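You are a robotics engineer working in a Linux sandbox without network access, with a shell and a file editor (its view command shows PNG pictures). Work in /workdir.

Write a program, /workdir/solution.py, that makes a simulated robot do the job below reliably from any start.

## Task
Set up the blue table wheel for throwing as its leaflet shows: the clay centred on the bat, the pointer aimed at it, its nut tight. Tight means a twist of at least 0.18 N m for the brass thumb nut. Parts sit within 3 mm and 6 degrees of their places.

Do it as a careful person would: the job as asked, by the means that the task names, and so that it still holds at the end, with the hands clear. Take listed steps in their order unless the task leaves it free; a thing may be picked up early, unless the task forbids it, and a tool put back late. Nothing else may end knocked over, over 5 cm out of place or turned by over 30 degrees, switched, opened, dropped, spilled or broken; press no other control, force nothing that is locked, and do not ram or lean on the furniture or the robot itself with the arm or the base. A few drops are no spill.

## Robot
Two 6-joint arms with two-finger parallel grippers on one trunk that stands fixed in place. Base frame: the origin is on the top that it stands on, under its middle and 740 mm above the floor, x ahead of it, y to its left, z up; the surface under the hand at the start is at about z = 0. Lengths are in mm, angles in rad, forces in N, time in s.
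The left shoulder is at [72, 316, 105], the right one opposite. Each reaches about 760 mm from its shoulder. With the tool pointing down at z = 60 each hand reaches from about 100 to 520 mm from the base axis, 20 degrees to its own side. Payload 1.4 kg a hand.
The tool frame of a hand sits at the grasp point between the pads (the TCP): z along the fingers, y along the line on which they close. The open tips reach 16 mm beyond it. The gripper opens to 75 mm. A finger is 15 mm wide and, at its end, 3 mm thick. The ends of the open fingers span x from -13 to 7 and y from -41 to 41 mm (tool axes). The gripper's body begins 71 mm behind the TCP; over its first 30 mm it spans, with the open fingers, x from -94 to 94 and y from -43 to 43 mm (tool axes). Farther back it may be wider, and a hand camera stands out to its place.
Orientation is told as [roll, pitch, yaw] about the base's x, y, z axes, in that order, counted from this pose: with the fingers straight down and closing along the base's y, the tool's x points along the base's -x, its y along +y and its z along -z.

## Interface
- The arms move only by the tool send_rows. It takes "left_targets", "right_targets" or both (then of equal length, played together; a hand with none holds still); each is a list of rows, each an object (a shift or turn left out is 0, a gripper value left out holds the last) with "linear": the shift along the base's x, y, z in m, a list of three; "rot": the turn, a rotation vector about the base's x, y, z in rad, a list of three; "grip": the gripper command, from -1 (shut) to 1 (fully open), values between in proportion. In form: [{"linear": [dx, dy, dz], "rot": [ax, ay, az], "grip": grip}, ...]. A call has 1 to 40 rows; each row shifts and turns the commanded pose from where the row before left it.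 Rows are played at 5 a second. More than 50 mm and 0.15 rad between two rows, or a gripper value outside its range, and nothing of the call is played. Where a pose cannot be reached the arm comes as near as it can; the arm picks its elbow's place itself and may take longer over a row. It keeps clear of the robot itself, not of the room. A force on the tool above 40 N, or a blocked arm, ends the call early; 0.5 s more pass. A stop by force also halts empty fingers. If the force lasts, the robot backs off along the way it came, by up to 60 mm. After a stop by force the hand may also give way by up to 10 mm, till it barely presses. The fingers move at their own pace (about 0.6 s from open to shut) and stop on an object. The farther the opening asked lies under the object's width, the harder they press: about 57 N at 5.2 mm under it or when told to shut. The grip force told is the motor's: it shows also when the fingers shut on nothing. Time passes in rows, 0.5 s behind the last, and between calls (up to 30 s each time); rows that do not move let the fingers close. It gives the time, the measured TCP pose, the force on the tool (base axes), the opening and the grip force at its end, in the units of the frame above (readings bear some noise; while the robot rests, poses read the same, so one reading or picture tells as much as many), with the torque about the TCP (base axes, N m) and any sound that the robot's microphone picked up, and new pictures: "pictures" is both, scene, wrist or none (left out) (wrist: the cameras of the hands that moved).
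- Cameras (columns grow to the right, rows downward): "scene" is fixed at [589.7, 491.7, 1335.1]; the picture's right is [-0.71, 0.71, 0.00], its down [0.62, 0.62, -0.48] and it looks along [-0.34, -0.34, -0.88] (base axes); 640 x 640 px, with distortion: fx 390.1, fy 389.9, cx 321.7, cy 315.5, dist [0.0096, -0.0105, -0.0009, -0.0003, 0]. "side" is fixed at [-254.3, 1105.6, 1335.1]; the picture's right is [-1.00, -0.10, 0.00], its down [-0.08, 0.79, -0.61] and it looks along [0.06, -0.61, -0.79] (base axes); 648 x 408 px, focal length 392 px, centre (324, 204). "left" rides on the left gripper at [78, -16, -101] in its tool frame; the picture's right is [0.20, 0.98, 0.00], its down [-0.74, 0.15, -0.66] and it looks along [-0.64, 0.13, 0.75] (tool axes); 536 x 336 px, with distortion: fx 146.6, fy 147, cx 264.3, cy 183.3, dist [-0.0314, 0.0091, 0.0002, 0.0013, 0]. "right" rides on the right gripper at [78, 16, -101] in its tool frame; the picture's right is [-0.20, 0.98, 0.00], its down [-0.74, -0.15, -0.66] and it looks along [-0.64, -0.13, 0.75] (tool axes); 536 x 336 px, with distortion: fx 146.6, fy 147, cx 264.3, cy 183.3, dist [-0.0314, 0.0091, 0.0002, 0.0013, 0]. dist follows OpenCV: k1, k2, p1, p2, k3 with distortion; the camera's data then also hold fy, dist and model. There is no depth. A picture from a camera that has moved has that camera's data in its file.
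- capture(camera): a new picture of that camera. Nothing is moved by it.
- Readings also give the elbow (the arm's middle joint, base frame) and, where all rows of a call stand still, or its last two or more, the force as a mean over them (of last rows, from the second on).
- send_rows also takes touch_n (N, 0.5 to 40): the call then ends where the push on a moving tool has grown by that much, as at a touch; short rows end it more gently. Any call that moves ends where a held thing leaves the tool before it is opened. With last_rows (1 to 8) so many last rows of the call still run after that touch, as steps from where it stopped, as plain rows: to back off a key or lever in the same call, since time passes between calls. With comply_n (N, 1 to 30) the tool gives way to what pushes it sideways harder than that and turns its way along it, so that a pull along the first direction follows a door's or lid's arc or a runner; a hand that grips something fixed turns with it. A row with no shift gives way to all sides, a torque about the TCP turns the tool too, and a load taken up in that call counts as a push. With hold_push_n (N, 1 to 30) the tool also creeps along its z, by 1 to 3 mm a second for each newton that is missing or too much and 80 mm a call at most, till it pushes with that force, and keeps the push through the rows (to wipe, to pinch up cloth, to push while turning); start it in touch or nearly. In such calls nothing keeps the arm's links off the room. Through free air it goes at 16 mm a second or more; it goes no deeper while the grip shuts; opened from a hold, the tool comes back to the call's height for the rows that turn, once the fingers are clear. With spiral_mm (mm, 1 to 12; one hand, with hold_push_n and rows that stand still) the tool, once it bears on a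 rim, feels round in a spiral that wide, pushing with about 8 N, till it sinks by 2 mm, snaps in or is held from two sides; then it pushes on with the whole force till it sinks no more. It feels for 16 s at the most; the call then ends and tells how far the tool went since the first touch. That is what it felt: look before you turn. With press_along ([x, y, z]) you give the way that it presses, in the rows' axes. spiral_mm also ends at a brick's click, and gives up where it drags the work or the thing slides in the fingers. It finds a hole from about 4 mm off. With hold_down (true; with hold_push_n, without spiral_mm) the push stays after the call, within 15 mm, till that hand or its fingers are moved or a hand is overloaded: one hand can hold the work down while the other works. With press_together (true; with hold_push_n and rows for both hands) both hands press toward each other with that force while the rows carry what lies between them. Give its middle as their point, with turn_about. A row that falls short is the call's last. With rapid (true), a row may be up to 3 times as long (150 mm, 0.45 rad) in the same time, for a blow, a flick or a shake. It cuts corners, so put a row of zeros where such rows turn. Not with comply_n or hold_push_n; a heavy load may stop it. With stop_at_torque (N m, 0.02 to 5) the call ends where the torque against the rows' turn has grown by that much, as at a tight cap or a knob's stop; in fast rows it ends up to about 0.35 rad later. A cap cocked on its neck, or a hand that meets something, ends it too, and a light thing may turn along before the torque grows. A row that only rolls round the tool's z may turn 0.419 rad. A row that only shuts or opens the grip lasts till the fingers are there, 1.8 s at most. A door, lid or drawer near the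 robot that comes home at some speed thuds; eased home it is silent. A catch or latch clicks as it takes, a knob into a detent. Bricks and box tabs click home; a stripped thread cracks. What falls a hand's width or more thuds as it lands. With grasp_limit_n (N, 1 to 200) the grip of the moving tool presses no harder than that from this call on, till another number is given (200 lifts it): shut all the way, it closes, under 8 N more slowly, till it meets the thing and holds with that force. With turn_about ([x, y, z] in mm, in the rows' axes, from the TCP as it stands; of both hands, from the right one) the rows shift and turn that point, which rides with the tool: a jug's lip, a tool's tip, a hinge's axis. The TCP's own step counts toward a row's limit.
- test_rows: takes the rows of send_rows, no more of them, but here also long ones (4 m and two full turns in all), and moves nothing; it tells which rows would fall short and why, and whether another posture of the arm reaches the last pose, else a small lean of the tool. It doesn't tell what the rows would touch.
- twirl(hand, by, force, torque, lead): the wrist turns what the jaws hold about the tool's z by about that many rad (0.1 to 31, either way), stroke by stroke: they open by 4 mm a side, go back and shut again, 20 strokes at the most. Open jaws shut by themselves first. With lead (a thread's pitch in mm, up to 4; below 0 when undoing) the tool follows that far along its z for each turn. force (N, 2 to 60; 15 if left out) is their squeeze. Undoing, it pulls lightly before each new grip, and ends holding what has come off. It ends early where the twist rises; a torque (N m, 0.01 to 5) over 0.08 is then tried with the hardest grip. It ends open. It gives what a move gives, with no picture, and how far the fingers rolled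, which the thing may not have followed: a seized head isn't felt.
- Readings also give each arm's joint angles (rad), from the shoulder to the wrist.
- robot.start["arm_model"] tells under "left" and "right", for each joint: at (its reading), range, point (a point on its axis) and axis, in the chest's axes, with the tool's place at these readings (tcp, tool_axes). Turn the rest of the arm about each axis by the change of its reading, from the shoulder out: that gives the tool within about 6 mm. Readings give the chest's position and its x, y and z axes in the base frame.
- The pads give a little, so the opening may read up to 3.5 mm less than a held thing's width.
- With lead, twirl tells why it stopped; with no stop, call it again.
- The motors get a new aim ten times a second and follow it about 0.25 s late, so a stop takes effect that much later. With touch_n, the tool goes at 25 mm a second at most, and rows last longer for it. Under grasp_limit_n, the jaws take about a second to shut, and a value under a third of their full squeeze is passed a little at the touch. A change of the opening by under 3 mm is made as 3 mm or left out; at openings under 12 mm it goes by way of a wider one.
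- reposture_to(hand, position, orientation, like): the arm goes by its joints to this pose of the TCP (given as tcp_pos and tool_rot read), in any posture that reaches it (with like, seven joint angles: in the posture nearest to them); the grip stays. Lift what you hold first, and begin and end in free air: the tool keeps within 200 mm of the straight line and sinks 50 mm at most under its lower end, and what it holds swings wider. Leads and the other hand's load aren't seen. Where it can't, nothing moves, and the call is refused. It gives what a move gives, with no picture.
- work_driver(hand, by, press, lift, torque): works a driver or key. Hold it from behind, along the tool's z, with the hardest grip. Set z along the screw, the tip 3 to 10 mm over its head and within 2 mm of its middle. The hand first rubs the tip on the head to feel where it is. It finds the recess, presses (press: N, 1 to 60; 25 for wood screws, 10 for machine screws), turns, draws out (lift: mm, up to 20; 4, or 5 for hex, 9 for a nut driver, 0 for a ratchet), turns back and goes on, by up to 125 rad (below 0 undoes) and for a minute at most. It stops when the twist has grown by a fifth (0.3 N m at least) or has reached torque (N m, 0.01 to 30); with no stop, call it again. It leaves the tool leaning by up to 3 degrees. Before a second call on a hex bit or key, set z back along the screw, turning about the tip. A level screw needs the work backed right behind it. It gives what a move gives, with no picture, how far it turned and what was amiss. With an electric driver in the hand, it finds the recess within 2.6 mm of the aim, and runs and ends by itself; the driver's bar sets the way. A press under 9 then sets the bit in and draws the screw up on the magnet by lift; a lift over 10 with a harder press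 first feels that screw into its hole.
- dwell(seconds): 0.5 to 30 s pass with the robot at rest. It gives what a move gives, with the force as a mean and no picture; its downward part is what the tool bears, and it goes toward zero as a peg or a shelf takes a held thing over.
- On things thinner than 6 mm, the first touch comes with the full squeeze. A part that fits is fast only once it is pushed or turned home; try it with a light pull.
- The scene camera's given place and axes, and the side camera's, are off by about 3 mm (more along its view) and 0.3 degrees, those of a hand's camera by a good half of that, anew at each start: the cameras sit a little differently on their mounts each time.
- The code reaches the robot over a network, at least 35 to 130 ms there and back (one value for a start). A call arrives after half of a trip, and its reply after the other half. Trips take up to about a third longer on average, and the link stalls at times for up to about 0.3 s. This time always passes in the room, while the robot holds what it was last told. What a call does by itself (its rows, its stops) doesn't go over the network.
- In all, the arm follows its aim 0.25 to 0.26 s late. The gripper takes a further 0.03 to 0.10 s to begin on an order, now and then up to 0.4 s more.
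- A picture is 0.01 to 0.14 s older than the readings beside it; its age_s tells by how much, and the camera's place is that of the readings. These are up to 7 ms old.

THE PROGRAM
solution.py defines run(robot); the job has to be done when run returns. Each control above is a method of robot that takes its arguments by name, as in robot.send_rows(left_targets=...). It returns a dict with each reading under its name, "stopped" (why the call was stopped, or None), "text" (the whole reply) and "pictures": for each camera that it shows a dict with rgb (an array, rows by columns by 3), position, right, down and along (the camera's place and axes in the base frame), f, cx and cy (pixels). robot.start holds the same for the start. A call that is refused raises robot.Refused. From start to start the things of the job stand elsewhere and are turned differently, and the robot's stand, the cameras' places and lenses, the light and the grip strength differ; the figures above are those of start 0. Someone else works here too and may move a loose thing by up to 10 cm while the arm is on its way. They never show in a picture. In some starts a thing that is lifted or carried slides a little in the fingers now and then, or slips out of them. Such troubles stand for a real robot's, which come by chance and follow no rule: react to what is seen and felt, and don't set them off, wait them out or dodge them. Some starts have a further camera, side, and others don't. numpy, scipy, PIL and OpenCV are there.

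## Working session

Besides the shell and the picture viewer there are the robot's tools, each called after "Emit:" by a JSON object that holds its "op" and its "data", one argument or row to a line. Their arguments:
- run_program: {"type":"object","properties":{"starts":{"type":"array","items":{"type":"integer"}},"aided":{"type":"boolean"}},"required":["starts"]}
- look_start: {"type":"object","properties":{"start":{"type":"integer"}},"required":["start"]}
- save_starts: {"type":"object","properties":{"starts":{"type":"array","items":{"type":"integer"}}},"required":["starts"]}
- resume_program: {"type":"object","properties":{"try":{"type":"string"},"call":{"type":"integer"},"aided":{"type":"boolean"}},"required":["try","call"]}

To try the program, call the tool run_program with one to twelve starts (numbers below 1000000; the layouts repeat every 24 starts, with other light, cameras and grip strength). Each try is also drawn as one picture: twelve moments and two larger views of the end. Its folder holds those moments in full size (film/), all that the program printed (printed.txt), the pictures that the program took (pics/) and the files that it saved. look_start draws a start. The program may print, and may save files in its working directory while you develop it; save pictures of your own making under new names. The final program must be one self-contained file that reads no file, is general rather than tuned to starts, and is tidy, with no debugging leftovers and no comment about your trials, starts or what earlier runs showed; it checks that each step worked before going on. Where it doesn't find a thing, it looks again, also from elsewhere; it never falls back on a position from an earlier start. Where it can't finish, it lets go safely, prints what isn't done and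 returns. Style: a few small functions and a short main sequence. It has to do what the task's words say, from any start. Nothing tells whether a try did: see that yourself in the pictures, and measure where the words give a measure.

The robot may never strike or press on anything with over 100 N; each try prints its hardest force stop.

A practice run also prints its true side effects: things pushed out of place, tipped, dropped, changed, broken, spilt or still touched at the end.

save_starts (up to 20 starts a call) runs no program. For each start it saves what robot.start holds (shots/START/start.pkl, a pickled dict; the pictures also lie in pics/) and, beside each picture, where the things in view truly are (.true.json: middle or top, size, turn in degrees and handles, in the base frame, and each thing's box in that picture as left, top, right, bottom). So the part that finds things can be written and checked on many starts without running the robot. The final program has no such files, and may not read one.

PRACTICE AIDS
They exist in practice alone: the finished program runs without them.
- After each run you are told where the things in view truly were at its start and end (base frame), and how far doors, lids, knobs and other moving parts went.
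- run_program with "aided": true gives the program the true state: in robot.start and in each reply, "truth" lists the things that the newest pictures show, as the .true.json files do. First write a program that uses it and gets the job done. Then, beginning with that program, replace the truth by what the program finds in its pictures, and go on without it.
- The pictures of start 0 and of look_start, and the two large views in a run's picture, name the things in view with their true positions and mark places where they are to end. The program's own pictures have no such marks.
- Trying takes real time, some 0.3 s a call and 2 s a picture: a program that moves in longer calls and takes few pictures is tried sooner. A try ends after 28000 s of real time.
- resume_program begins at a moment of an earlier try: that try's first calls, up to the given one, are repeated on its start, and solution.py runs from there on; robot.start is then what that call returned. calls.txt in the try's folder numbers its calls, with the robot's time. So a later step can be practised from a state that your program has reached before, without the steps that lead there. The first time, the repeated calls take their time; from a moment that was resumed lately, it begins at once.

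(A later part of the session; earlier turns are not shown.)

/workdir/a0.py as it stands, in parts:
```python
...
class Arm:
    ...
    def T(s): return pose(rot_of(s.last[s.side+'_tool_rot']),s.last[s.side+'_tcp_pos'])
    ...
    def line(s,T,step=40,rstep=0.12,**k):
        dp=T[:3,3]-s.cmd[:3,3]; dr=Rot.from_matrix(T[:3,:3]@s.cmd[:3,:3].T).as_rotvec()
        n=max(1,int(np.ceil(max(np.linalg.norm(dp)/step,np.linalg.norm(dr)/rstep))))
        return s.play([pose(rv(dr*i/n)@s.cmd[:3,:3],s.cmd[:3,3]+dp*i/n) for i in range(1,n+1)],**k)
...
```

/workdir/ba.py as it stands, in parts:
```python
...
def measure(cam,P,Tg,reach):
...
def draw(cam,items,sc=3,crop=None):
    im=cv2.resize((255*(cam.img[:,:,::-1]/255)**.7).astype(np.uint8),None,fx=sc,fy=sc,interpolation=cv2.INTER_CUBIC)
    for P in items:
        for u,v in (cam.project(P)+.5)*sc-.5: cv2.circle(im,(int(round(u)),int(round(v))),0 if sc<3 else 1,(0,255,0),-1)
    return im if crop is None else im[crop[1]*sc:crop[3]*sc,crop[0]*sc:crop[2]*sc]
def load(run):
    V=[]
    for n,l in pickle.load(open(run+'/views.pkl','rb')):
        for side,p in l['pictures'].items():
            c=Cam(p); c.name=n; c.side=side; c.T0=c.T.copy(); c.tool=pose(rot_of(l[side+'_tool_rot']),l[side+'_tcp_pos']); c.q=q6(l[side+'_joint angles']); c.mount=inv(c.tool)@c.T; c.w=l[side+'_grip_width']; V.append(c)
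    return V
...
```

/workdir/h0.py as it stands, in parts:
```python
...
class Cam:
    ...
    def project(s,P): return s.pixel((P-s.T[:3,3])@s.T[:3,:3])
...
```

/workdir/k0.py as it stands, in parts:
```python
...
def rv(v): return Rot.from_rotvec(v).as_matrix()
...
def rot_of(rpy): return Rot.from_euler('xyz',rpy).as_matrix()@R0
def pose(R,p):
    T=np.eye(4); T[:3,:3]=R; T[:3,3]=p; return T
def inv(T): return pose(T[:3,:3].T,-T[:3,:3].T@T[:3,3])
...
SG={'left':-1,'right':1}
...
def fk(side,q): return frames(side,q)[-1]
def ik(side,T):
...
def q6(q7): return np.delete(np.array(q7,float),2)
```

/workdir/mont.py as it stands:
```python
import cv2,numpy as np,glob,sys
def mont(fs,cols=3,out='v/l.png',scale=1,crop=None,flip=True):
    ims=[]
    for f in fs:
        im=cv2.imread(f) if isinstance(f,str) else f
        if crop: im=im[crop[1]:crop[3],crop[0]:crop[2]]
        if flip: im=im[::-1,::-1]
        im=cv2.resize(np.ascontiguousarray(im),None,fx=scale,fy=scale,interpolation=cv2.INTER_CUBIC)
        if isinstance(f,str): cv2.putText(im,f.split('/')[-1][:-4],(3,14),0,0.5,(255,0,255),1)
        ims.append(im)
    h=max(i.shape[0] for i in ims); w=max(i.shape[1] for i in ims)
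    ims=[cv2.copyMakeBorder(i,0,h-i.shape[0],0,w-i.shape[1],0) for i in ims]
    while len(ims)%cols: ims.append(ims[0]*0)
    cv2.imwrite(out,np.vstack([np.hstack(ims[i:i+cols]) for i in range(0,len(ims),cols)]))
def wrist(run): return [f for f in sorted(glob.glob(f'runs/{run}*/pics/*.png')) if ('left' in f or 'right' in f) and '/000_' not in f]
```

View /workdir/v/l.png

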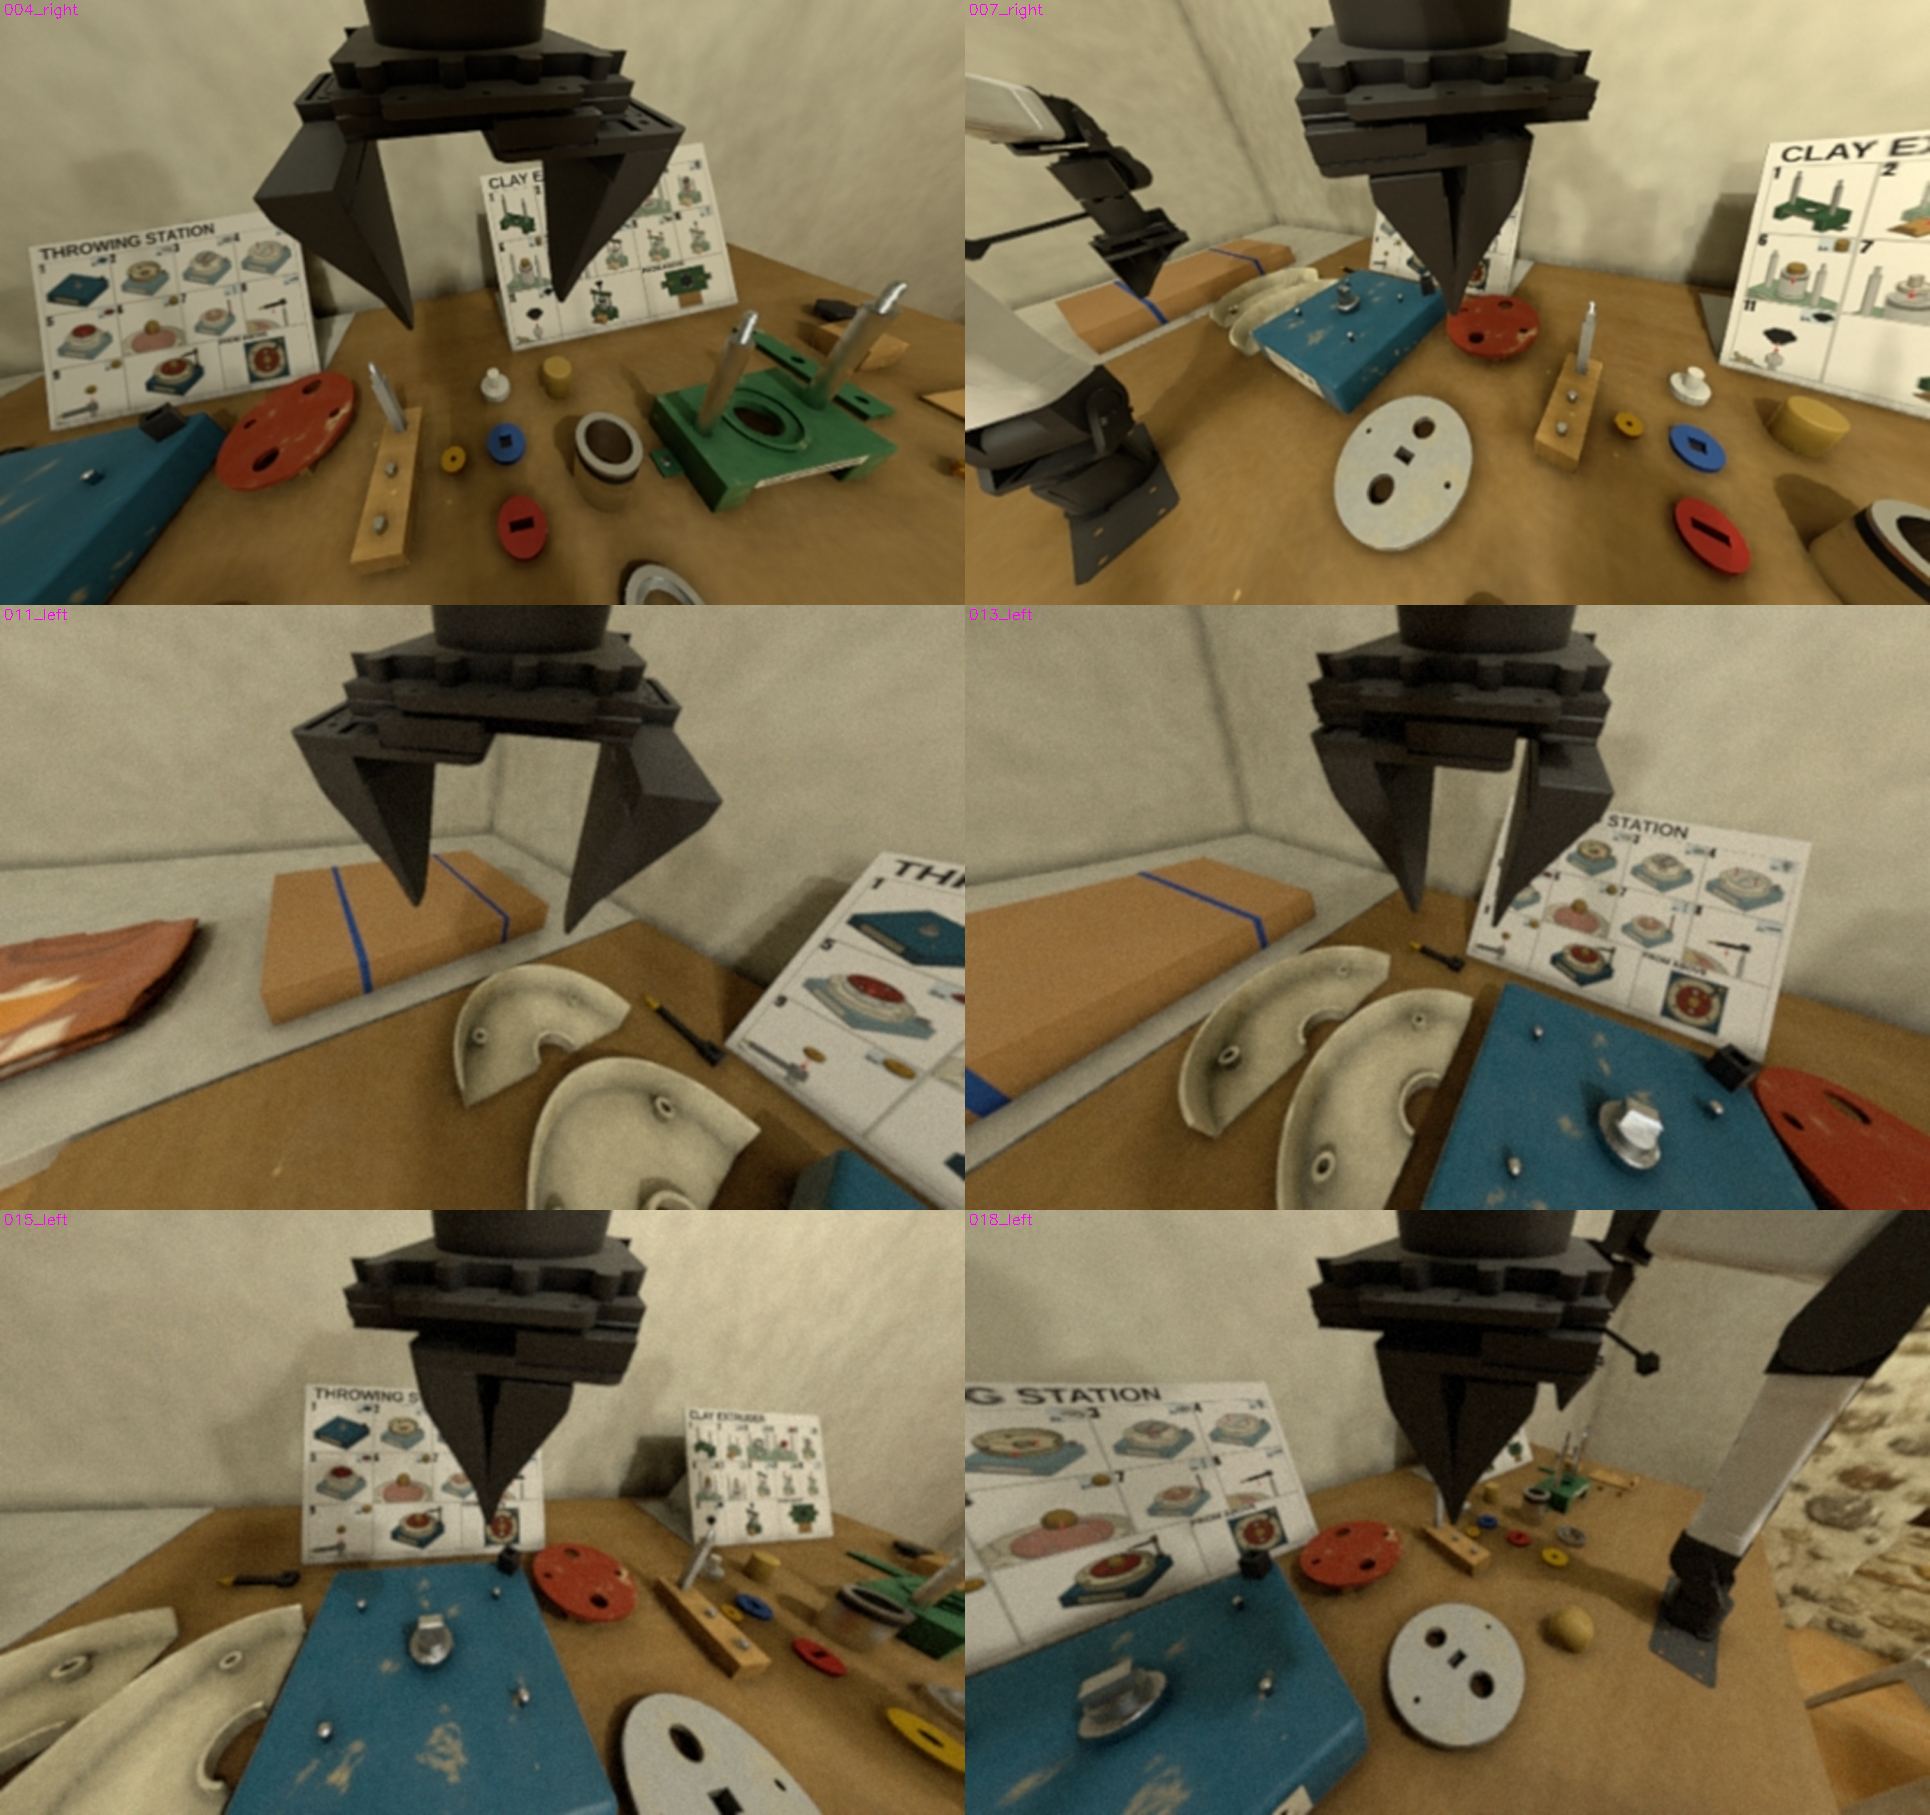

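View /workdir/start0/pics/000_scene.png

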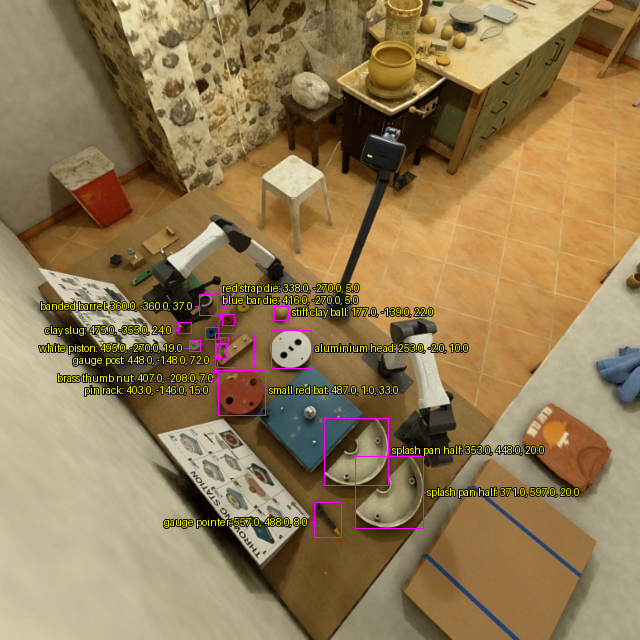

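```bash
cd /workdir && cat > fz.py <<'E'
from ba import *
V=[(n,l) for n,l in pickle.load(open('runs/008_start24/views.pkl','rb'))][1:]
ims=[]
for n,l in V:
    for s,p in l['pictures'].items():
        if n in('left50','left15','left-20','right5'):
            im=p['rgb'][135:336,130:410,::-1].astype(np.float32)
            im=(255*(im/150).clip(0,1)**.6).astype(np.uint8)
            im=cv2.resize(im,None,fx=4,fy=4,interpolation=cv2.INTER_CUBIC)
            for u in range(140,410,20): cv2.putText(im,str(u),((u-130)*4-10,12),0,.4,(255,0,255),1); cv2.line(im,((u-130)*4+2,14),((u-130)*4+2,22),(255,0,255))
            for v in range(140,336,20): cv2.putText(im,str(v),(0,(v-135)*4+6),0,.4,(255,0,255),1)
            ims.append(im); print(n,l[s+'_grip_width'])
mont(ims,2,'v/l.png',flip=False)
E
python fz.py
```

```text
right5 74.9
left50 74.9
left15 37.8
left-20 0.0
```

View /workdir/v/l.png

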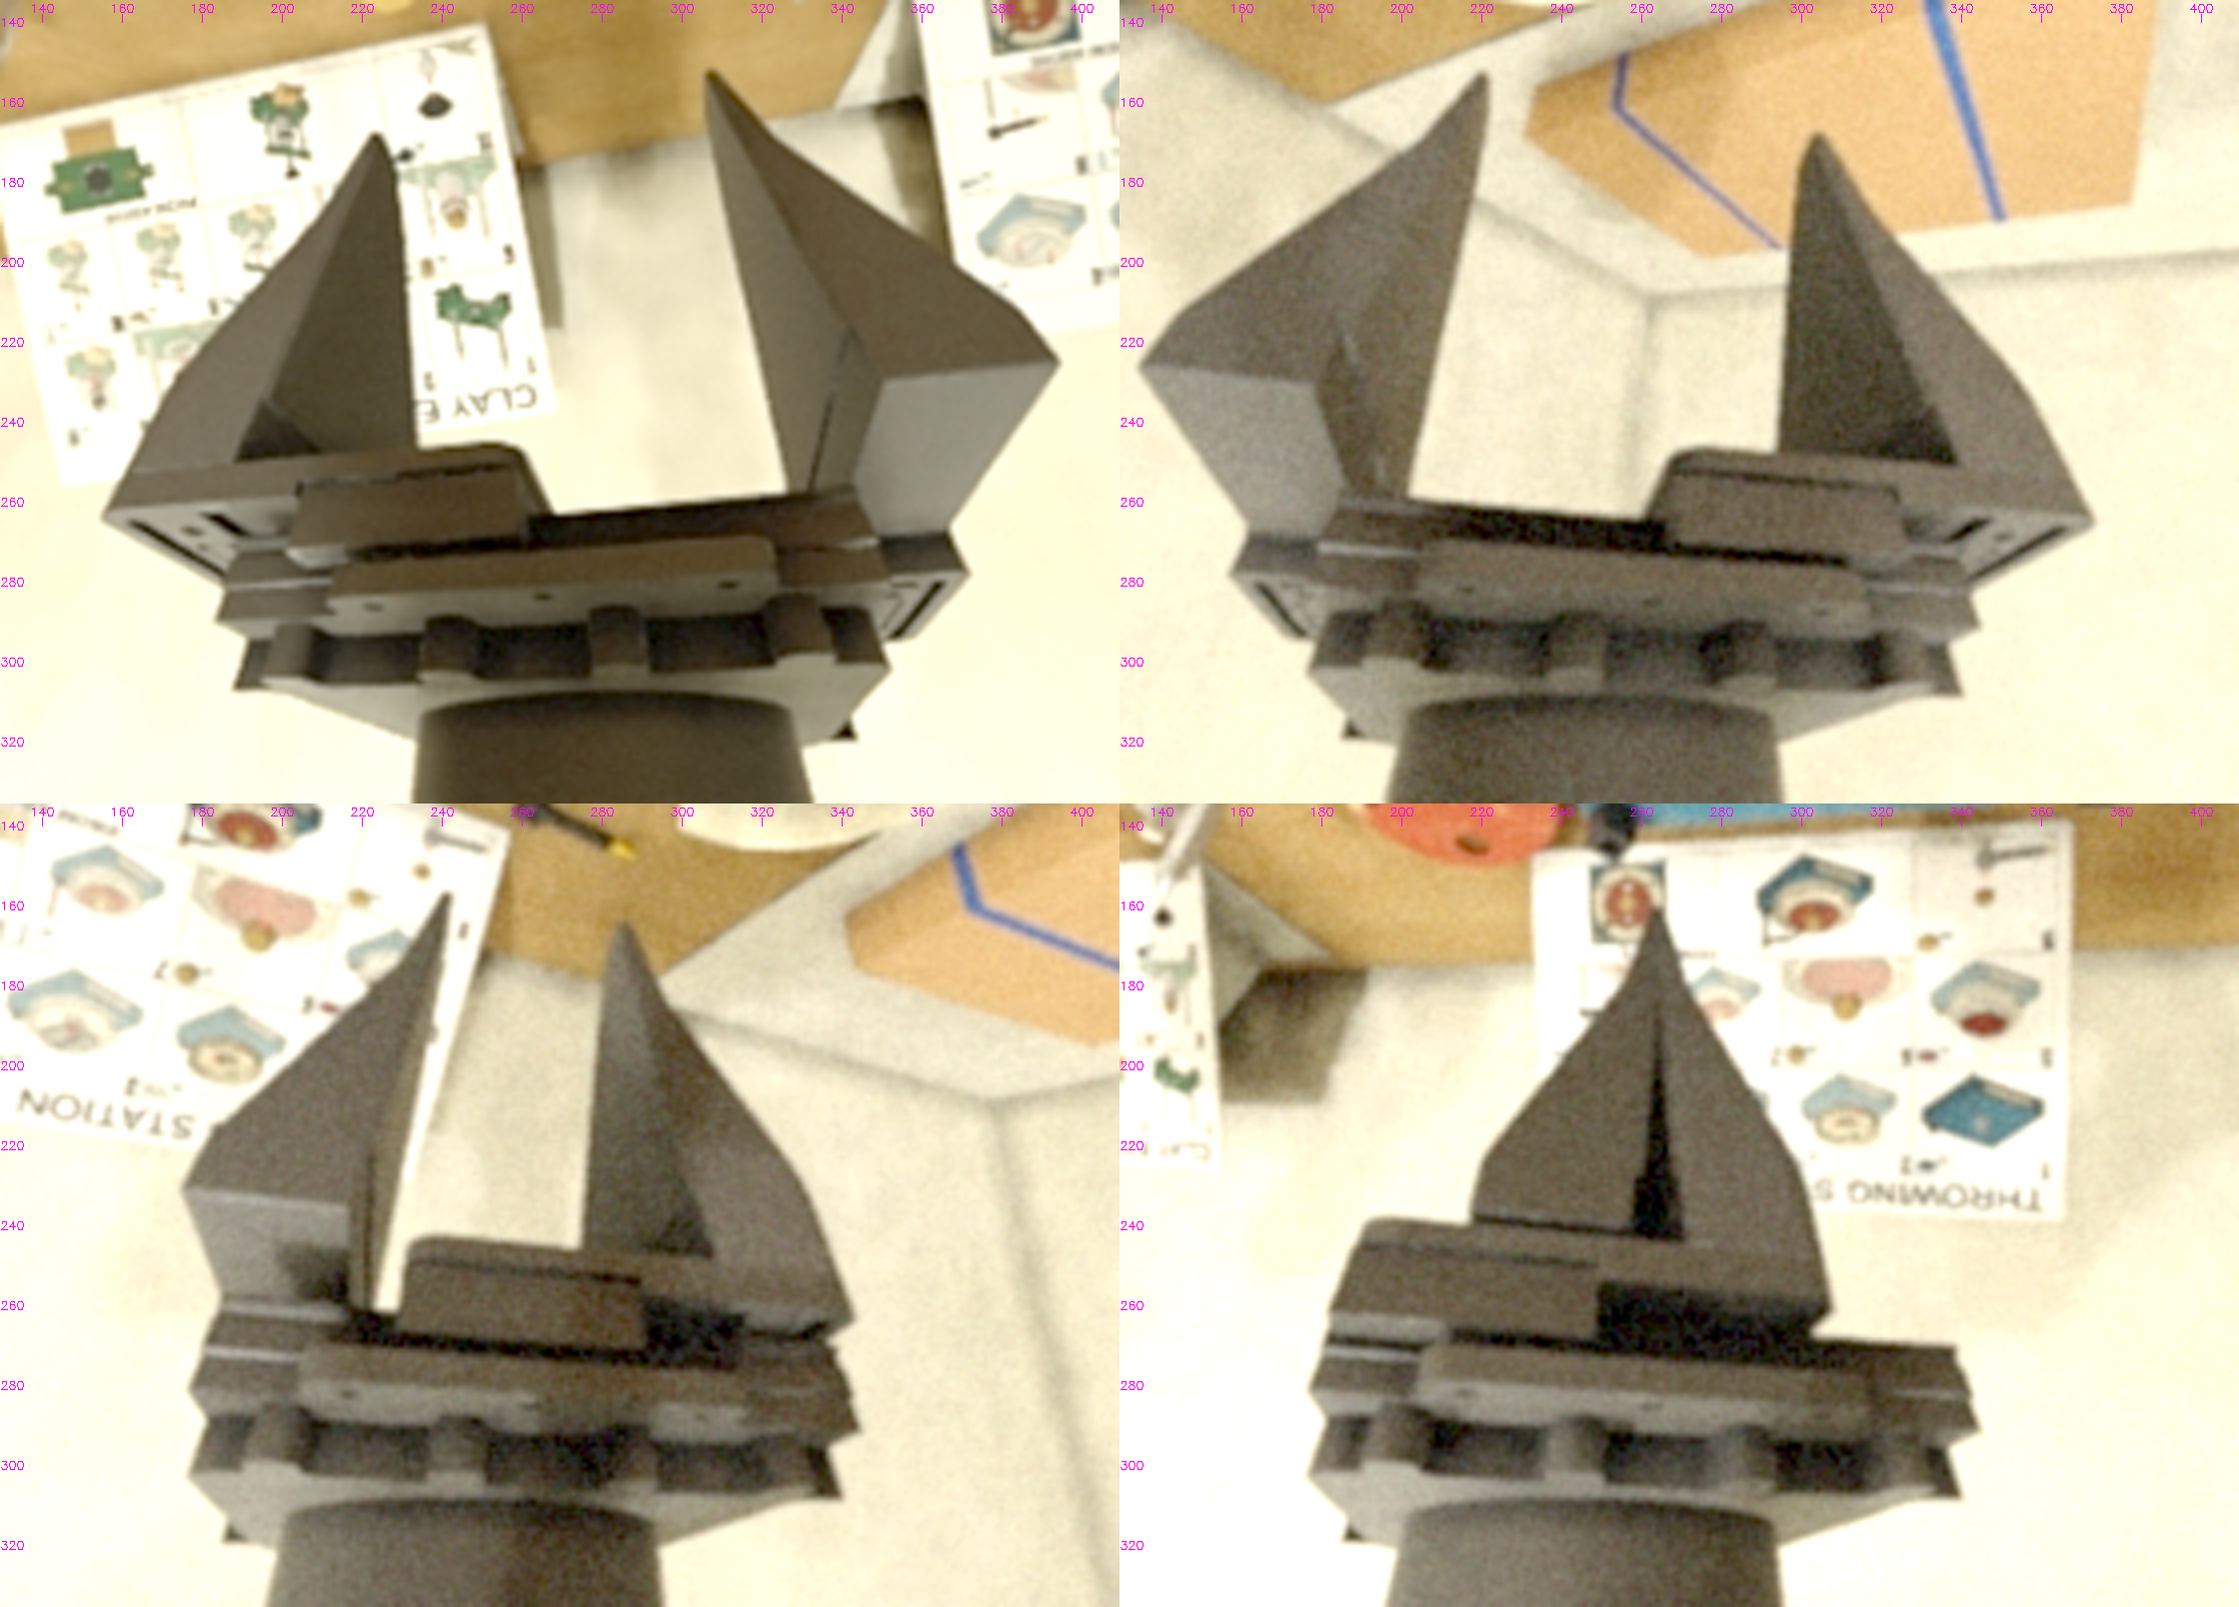

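```bash
cd /workdir && cat > ff.py <<'E'
from ba import *
import glob
from scipy.optimize import least_squares
G=[]
for run in sorted(glob.glob('runs/008_start*')):
    V=[]
    for n,l in pickle.load(open(run+'/views.pkl','rb')):
        for side,p in l['pictures'].items():
            if side not in SG: continue
            c=Cam(p); c.name=n; c.side=side; c.tool=pose(rot_of(l[side+'_tool_rot']),l[side+'_tcp_pos']); c.T=inv(c.tool)@c.T; c.T0=c.T.copy(); c.w=l[side+'_grip_width']; V.append(c)
    for s in SG: G.append([c for c in V if c.side==s])
for s in SG: print(s,np.mean([c.T for g in G for c in g if c.side==s],0).round(4),np.std([c.T for g in G for c in g if c.side==s],0).round(4))
print([(g[0].f.round(1).tolist(),g[0].c.round(1).tolist()) for g in G[:8]])
# outer: x,t at z=13, kink z,x,t, z=-40 ; inner: x,y at z=12, -15, -45
p=np.array([5,2.5, -4,4,6, 2,24,  -1,0, -25,0, -55,0.],float)
def lines(p,w):
    A=[(p[0],p[1],13),(p[3],p[4],p[2]),(p[5],p[6],-38)]; B=[(p[7],p[8],12),(p[9],p[10],-12),(p[11],p[12],-40)]
    P=[];T=[]
    for sg in(1,-1):
        for L in([A,B] if w>60 else [A]):
            L=(np.array(L)+[0,w/2,0])*[1,sg,1]
            for a,b,n in((L[0],L[1],8),(L[1],L[2],14)):
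                t=(np.arange(n)+.5)/n; P.append(a+(b-a)*t[:,None]); T.append(np.tile((b-a)/n,(n,1)))
    return np.vstack(P),np.vstack(T)
X=np.zeros((len(G),6)); sig=np.r_[[1.7]*3,[.003]*3]
for reach in(8,6,5,4,3,3,2,2,2):
    Ms=[]
    for g,x in zip(G,X):
        for c in g:
            c.T=c.T0@pose(rv(x[3:]),x[:3]); P,T=lines(p,c.w); uv,n,d,w=measure(c,P,T,reach); c.m=(uv+n*d[:,None],n,w,d)
    def res1(g,x,p):
        r=[]
        for c in g:
            c.T=c.T0@pose(rv(x[3:]),x[:3]); uv,n,w,_=c.m; r.append(((c.project(lines(p,c.w)[0])-uv)*n).sum(1)*np.sqrt(w))
        return np.concatenate(r)
    for it in range(4):
        N=len(p)+6*len(G); H=np.zeros((N,N)); b=np.zeros(N)
        for k,(g,x) in enumerate(zip(G,X)):
            r=res1(g,x,p); J=np.array([(res1(g,x,p+1e-3*e)-r)/1e-3 for e in np.eye(len(p))]+[(res1(g,x+1e-4*e,p)-r)/1e-4 for e in np.eye(6)]).T
            w=1/(1+(r/(.15*reach))**2)/.6**2; i=np.r_[:len(p),len(p)+6*k:len(p)+6*k+6]
            H[np.ix_(i,i)]+=J.T@(J*w[:,None]); b[i]-=J.T@(w*r); H[i[-6:],i[-6:]]+=1/sig**2; b[i[-6:]]-=x/sig**2
        H[np.arange(len(p)),np.arange(len(p))]+=.05
        s=np.linalg.solve(H,b); p=p+s[:len(p)]; X+=s[len(p):].reshape(-1,6)
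    print(reach,p,np.median(np.abs(np.concatenate([res1(g,x,p) for g,x in zip(G,X)]))))
print(np.c_[X[:,:3],np.degrees(X[:,3:])]); print(X.mean(0),X.std(0)); print(np.sqrt(np.diag(np.linalg.inv(H)))[:len(p)+6])
ims=[]
for g,x in list(zip(G,X))[:2]:
    for c in g[:3]:
        c.T=c.T0@pose(rv(x[3:]),x[:3]); ims.append(draw(c,[lines(p,c.w)[0]],3,(130,135,410,290)))
mont(ims,2,'v/l.png',flip=False)
E
python ff.py
```

```text
left [[   0.2    -0.74   -0.64   77.51]
 [   0.98    0.15    0.13  -16.13]
 [   0.     -0.66    0.75 -100.49]
 [   0.      0.      0.      1.  ]] [[0.   0.   0.   0.16]
 [0.   0.   0.   0.17]
 [0.   0.   0.   0.15]
 [0.   0.   0.   0.  ]]
right [[  -0.2    -0.74   -0.64   78.92]
 [   0.98   -0.15   -0.13   16.1 ]
 [   0.     -0.66    0.75 -101.05]
 [   0.      0.      0.      1.  ]] [[0.   0.   0.   0.14]
 [0.   0.   0.   0.15]
 [0.   0.   0.   0.15]
 [0.   0.   0.   0.  ]]
[([146.6, 147.0], [264.3, 183.3]), ([146.6, 147.0], [264.3, 183.3]), ([146.6, 147.0], [264.3, 183.3]), ([146.6, 147.0], [264.3, 183.3]), ([146.6, 147.0], [264.3, 183.3]), ([146.6, 147.0], [264.3, 183.3]), ([146.6, 147.0], [264.3, 183.3]), ([146.6, 147.0], [264.3, 183.3])]
8 [  8.81   1.44 -11.69   8.56   6.04   5.87  19.58  -2.38  -1.23 -26.17   0.08 -54.64   2.5 ] 0.27978522667429595
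6 [  8.95   1.35 -14.17   9.02   6.23   8.82  16.36  -1.91  -1.23 -24.5   -0.15 -50.27   1.75] 0.19116509969861784
5 [  8.99   1.32 -14.61   9.18   6.22   9.27  15.86  -1.89  -1.18 -24.05  -0.24 -49.01   1.52] 0.15528186748276274
4 [  9.02   1.29 -14.68   9.19   6.23   9.3   15.83  -1.76  -1.2  -23.77  -0.29 -48.91   1.5 ] 0.1460793437915726
3 [  9.04   1.28 -14.68   9.2    6.22   9.3   15.84  -1.67  -1.22 -23.73  -0.3  -48.92   1.5 ] 0.14310056285138006
3 [  9.04   1.28 -14.68   9.19   6.22   9.3   15.84  -1.67  -1.22 -23.73  -0.3  -48.94   1.5 ] 0.14252453889712424
2 [  9.02   1.29 -14.66   9.21   6.21   9.31  15.84  -1.61  -1.24 -23.74  -0.3  -48.92   1.5 ] 0.1408474366383647
2 [  9.03   1.29 -14.66   9.21   6.21   9.31  15.84  -1.56  -1.25 -23.75  -0.3  -48.92   1.5 ] 0.14043509185146835
2 [  9.03   1.29 -14.66   9.21   6.21   9.31  15.84  -1.59  -1.24 -23.73  -0.31 -48.93   1.5 ] 0.13911416387246256
[[ 1.88 -0.72  2.21  0.    0.11 -0.12]
 [-1.22  0.88  2.89  0.08  0.07  0.09]
 [ 0.35  0.49 -2.18  0.    0.08  0.08]
 [-1.32 -0.03  1.77  0.06  0.19  0.02]
 [ 1.01  0.51 -0.16 -0.05  0.11  0.  ]
 [-0.84  1.57 -0.55  0.02  0.09  0.08]
 [ 1.07 -0.34  1.8   0.01  0.07  0.11]
 [-1.44 -0.45 -0.55 -0.01 -0.03 -0.01]
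 [ 1.38 -0.06  2.35 -0.06  0.18 -0.05]
 [-0.27  1.16 -1.19 -0.06  0.06 -0.04]
 [-0.   -0.84  2.3   0.08  0.11 -0.16]
 [-1.1   0.05 -1.1   0.01  0.12  0.04]
 [-0.89 -1.84 -5.32 -0.04  0.17 -0.03]
 [-2.04  0.84  1.38  0.01 -0.04  0.09]
 [ 0.79  0.7  -0.86 -0.02  0.01 -0.01]
 [ 1.83  1.13  0.01 -0.02  0.13  0.02]
 [ 2.07  0.39  1.15 -0.03  0.24 -0.07]
 [ 1.61  0.87 -2.91 -0.03  0.18 -0.01]
 [ 0.34  0.21  1.41 -0.04  0.02 -0.01]
 [-0.84 -0.7  -1.28  0.07  0.1  -0.01]
 [ 0.38  0.42 -2.33 -0.06  0.12  0.  ]
 [-1.1  -1.03  1.29  0.1   0.19 -0.01]
 [ 1.1   0.88  1.93 -0.03 -0.01  0.13]
 [ 0.83 -0.13 -2.19 -0.02 -0.02  0.07]]
[ 0.15  0.17 -0.01 -0.    0.    0.  ] [1.2  0.8  2.02 0.   0.   0.  ]
[0.37 0.1  0.4  0.35 0.07 0.35 0.16 0.78 0.14 0.62 0.1  0.67 0.12 0.25 0.43 0.41 0.   0.   0.  ]
```

View /workdir/v/l.png

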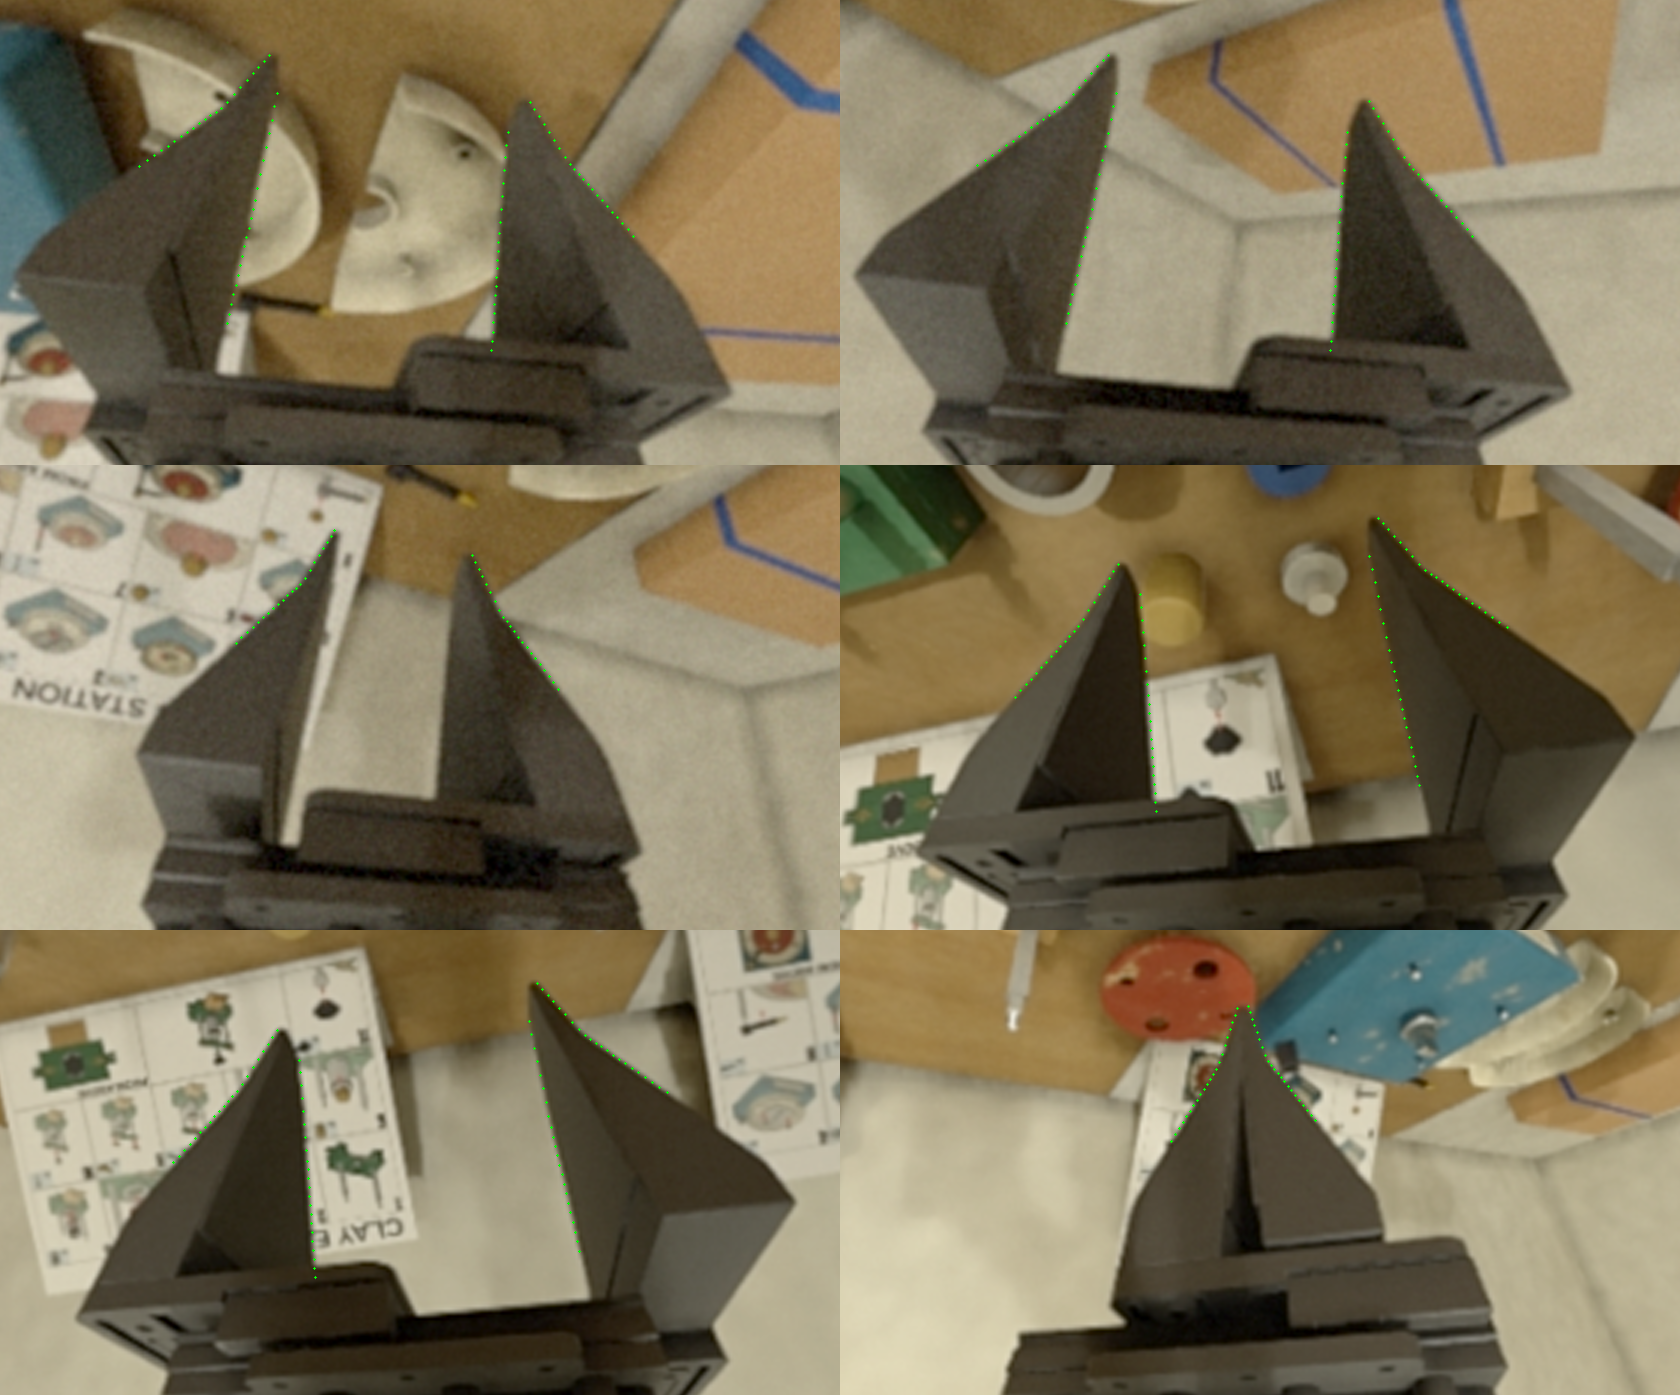

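```bash
cd /workdir && python - <<'E'
s=open('ff.py').read()
s=s.replace("-55,0.],float)","-55,0.,0.],float)").replace("def lines(p,w):\n","def lines(p,w):\n    if w<1: w=p[13]\n")
s=s.replace("print(np.c_[X[:,:3],np.degrees(X[:,3:])]); ","")
open('ff.py','w').write(s)
E
python ff.py | tail -5; python - <<'E'
exec(open('/workdir/k0.py').read())
import pickle,glob
np.set_printoptions(precision=2,suppress=True,linewidth=200)
for run in sorted(glob.glob('/workdir/runs/008_start*'))[:4]+['/workdir/runs/007_start1']:
    V=pickle.load(open(run+'/views.pkl','rb'))
    for side in SG:
        o=[]
        for n,l in V[:8]:
            if side in l['pictures']:
                p=l['pictures'][side]; T=pose(rot_of(l[side+'_tool_rot']),l[side+'_tcp_pos']); o.append((inv(T)@[*p['position'],1])[:3].round(1).tolist()+[l[side+'_grip_width']])
        print(run[-8:],side,o)
print(V[1][1]['text'])
E
```

```text
2 [  7.03   3.02 -11.96   7.14   7.44   7.29  18.16  -7.18  -0.15 -29.24   0.99 -54.34   2.76  -2.19] 0.12321639715750207
2 [  7.03   3.01 -11.96   7.14   7.44   7.3   18.15  -7.14  -0.16 -29.24   0.99 -54.31   2.75  -2.19] 0.12339528334875297
2 [  7.03   3.02 -11.95   7.13   7.44   7.29  18.16  -7.14  -0.16 -29.26   0.99 -54.33   2.76  -2.2 ] 0.12371108645535628
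[ 0.12  0.06 -0.02  0.    0.    0.  ] [1.05 0.83 2.09 0.   0.   0.  ]
[0.39 0.15 0.43 0.37 0.11 0.37 0.22 0.85 0.17 0.71 0.13 0.78 0.14 0.14 0.25 0.43 0.42 0.   0.   0.  ]
_start24 left [[77.6, -16.4, -100.8, 74.9], [77.6, -16.1, -100.6, 74.9], [77.2, -16.2, -100.8, 37.8], [77.5, -16.1, -100.5, 0.0], [77.7, -16.2, -100.6, 0.0]]
_start24 right [[79.2, 16.1, -101.0, 74.9], [78.8, 16.1, -101.0, 74.9], [79.2, 16.3, -100.9, 0.0]]
_start25 left [[77.5, -16.3, -100.5, 75.0], [77.2, -16.2, -100.6, 75.0], [77.6, -16.1, -100.4, 38.1], [77.4, -16.2, -100.5, 0.0], [77.5, -16.1, -100.5, 0.0]]
_start25 right [[79.0, 15.8, -101.0, 75.0], [78.8, 16.3, -100.8, 75.0], [78.7, 16.0, -100.9, 0.0]]
_start26 left [[77.5, -15.8, -100.6, 75.0], [77.5, -16.4, -100.4, 75.0], [77.3, -16.0, -100.6, 38.0], [77.4, -16.2, -100.6, 0.0], [77.3, -16.1, -100.5, 0.0]]
_start26 right [[78.9, 16.2, -101.1, 75.0], [79.0, 16.1, -101.1, 75.0], [78.9, 16.1, -101.2, 0.0]]
_start27 left [[77.7, -16.3, -100.7, 74.9], [77.6, -16.2, -100.3, 74.9], [77.5, -16.2, -100.5, 38.0], [77.4, -16.0, -100.5, 0.0], [77.5, -16.4, -100.5, 0.0]]
_start27 right [[78.8, 16.2, -100.7, 74.9], [79.4, 16.2, -101.3, 74.9], [79.1, 16.0, -101.0, 0.0]]
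7_start1 left [[77.6, -16.1, -100.4, 75.0], [77.6, -16.1, -100.3, 75.0], [77.4, -16.3, -100.3, 75.0], [77.6, -16.0, -100.4, 75.0], [77.5, -15.9, -100.5, 75.0], [77.2, -16.2, -100.5, 75.0], [77.4, -16.5, -100.6, 75.0], [77.4, -16.3, -100.4, 75.0]]
7_start1 right []
time: 8.0
left_tcp_pos: [406.6, 199.1, 120.4]
left_tool_rot: [0.0, 0.0, -1.052]
left_contact_force: [-1.7, 1.3, -0.2]
left_mean force: [-1.36, 0.2, -0.96]
left_wrist_torque: [0.01, -0.01, -0.02]
left_grip_width: 75.0
left_finger_force: 0.1
left_joint angles: [0.361, 0.482, 0.0, 1.243, 1.417, 1.571, -0.691]
left_elbow: [193.2, 250.0, 339.1]
right_tcp_pos: [399.0, -297.6, 131.1]
right_tool_rot: [0.005, -0.005, -0.005]
right_contact_force: [-0.3, 0.2, -0.5]
right_mean force: [-0.22, -0.23, -0.07]
right_wrist_torque: [0.0, -0.02, 0.01]
right_grip_width: 75.0
right_finger_force: 0.1
right_joint angles: [0.003, 0.435, 0.0, 1.271, 1.433, 1.566, 0.009]
right_elbow: [191.1, -299.0, 344.9]
left joints allow a turn about the tool's z of: [1.396, -2.793]
chest position: [0.0, 0.1, 105.1]
chest axes: [[1.0, 0.0, 0.0], [0.0, 1.0, 0.0], [0.0, 0.0, 1.0]]
```

```bash
cd /workdir && python - <<'E'
exec(open('k0.py').read())
import pickle,glob
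np.set_printoptions(precision=2,suppress=True,linewidth=200)
E=[]
for s in range(28):
    st=pickle.load(open(f'shots/{s}/start.pkl','rb'))
    e=[np.abs(fk(side,ik(side,pose(rot_of(st[side+'_tool_rot']),st[side+'_tcp_pos']))[0])[:3,3]-st[side+'_tcp_pos']).max() for side in SG]
    e2=[np.abs(ik(side,pose(rot_of(st[side+'_tool_rot']),st[side+'_tcp_pos']))[0]-q6(st[side+'_joint angles'])).max() for side in SG]
    E.append(np.r_[e2,st['chest position']])
print(np.array(E).min(0),np.array(E).max(0)); print(st.keys())
V=pickle.load(open('runs/008_start24/views.pkl','rb')); print([ (t['name'],t['centre']) for t in V[0][1]['truth']] if isinstance(V[0][1]['truth'],list) else V[0][1]['truth'].keys())
d,objs,Ts=pickle.load(open('ba2.pkl','rb')); print({k:round(float(v),2) for k,v in d.items()})
E
python - <<'E'
import sys; sys.path.insert(0,'/workdir')
import os; os.chdir('/workdir')
from mont import *
fs=[wrist(f'008_start{s}/')[k] for s in (25,26,27,28,29,30,31,32,33,34,39) for k in (4,)] if False else [sorted(f for f in glob.glob(f'runs/008_start{s}/pics/*_left.png'))[3] for s in (24,25,26,27,28,29,30,31,32,33,34,39)]
mont(fs,3,'v/l.png',1.2)
E
```

```text
[  0.    0.   -0.4  -0.1 104.8] [  0.    0.    0.1   0.2 105.1]
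dict_keys(['stopped', 'text', 'time', 'left_tcp_pos', 'left_tool_rot', 'left_contact_force', 'left_wrist_torque', 'left_grip_width', 'left_finger_force', 'left_joint angles', 'left_elbow', 'right_tcp_pos', 'right_tool_rot', 'right_contact_force', 'right_wrist_torque', 'right_grip_width', 'right_finger_force', 'right_joint angles', 'right_elbow', 'chest position', 'chest axes', 'pictures', 'arm_model'])
[('splash pan half', [353.0, 448.0, 20.0]), ('splash pan half', [371.0, 597.0, 20.0]), ('aluminium head', [253.0, -2.0, 10.0]), ('small red bat', [487.0, 1.0, 33.0]), ('stiff clay ball', [177.0, -139.0, 22.0]), ('bat pin', [353.0, -144.0, 29.0]), ('bat pin', [398.0, -146.0, 29.0]), ('gauge post', [448.0, -148.0, 72.0]), ('gauge pointer', [557.0, 488.0, 8.0]), ('brass thumb nut', [407.0, -208.0, 7.0]), ('banded barrel', [360.0, -360.0, 37.0]), ('blue bar die', [416.0, -270.0, 5.0]), ('red strap die', [338.0, -270.0, 5.0]), ('clay slug', [475.0, -355.0, 24.0]), ('white piston', [495.0, -270.0, 19.0]), ('pin rack', [403.0, -146.0, 15.0])]
{'deck': 66.48, 'hw': 125.0, 'rr': 7.95, 'px': 55.19, 'py': 75.17, 'pr': 3.93, 'ph': 81.63, 'pc1': 1.96, 'pc2': 1.41, 'cr': 19.93, 'ch': 82.46, 'cc': 0.98, 'sr': 14.04, 'sh': 94.49, 'tx': 6.05, 'ty': 10.42, 'th': 112.0, 'tc1': 1.47, 'tc2': 1.06, 'sx': 102.28, 'so': 11.81, 'si': 6.5, 'st': 96.34, 'pR': 122.0, 'pRi': 118.13, 'pRb': 114.58, 'pRib': 111.32, 'pH': 40.0, 'pf': 3.65, 'pc': 24.43, 'pco': 28.29, 'pch': 19.62, 'bo': 8.7, 'bi': 4.77, 'bh': 17.94, 'pg': 1.02, 'bx': 75.75, 'by': 55.7, 'hR': 75.0, 'hb': 11.4, 'hf': 14.0, 'hfx': 36.08, 'hsx': 6.51, 'hsy': 10.91, 'hp': 3.53, 'hpy': 58.15, 'bR': 78.0, 'bf': 13.22, 'bfx': 50.21, 'bp': 6.86, 'bpy': 58.14, 'pinr': 5.96, 'pinc': 1.56, 'posth': 114.45, 'neck': 4.03, 'neckh': 126.63, 'stud': 2.69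, 'nr': 13.18, 'nh': 14.5, 'ni': 3.11, 'ew': 10.94, 'eh': 14.81, 'ei': 4.53, 'bw': 6.0, 'bz0': 0.61, 'bz1': 9.35, 'bl': 75.52, 'tipz': 6.55, 'tipw': 6.33, 'tz0': 3.51, 'tz1': 6.63, 'rkx': 70.0, 'rky': 22.0, 'ballr': 25.87, 'ballh': 21.79}
```

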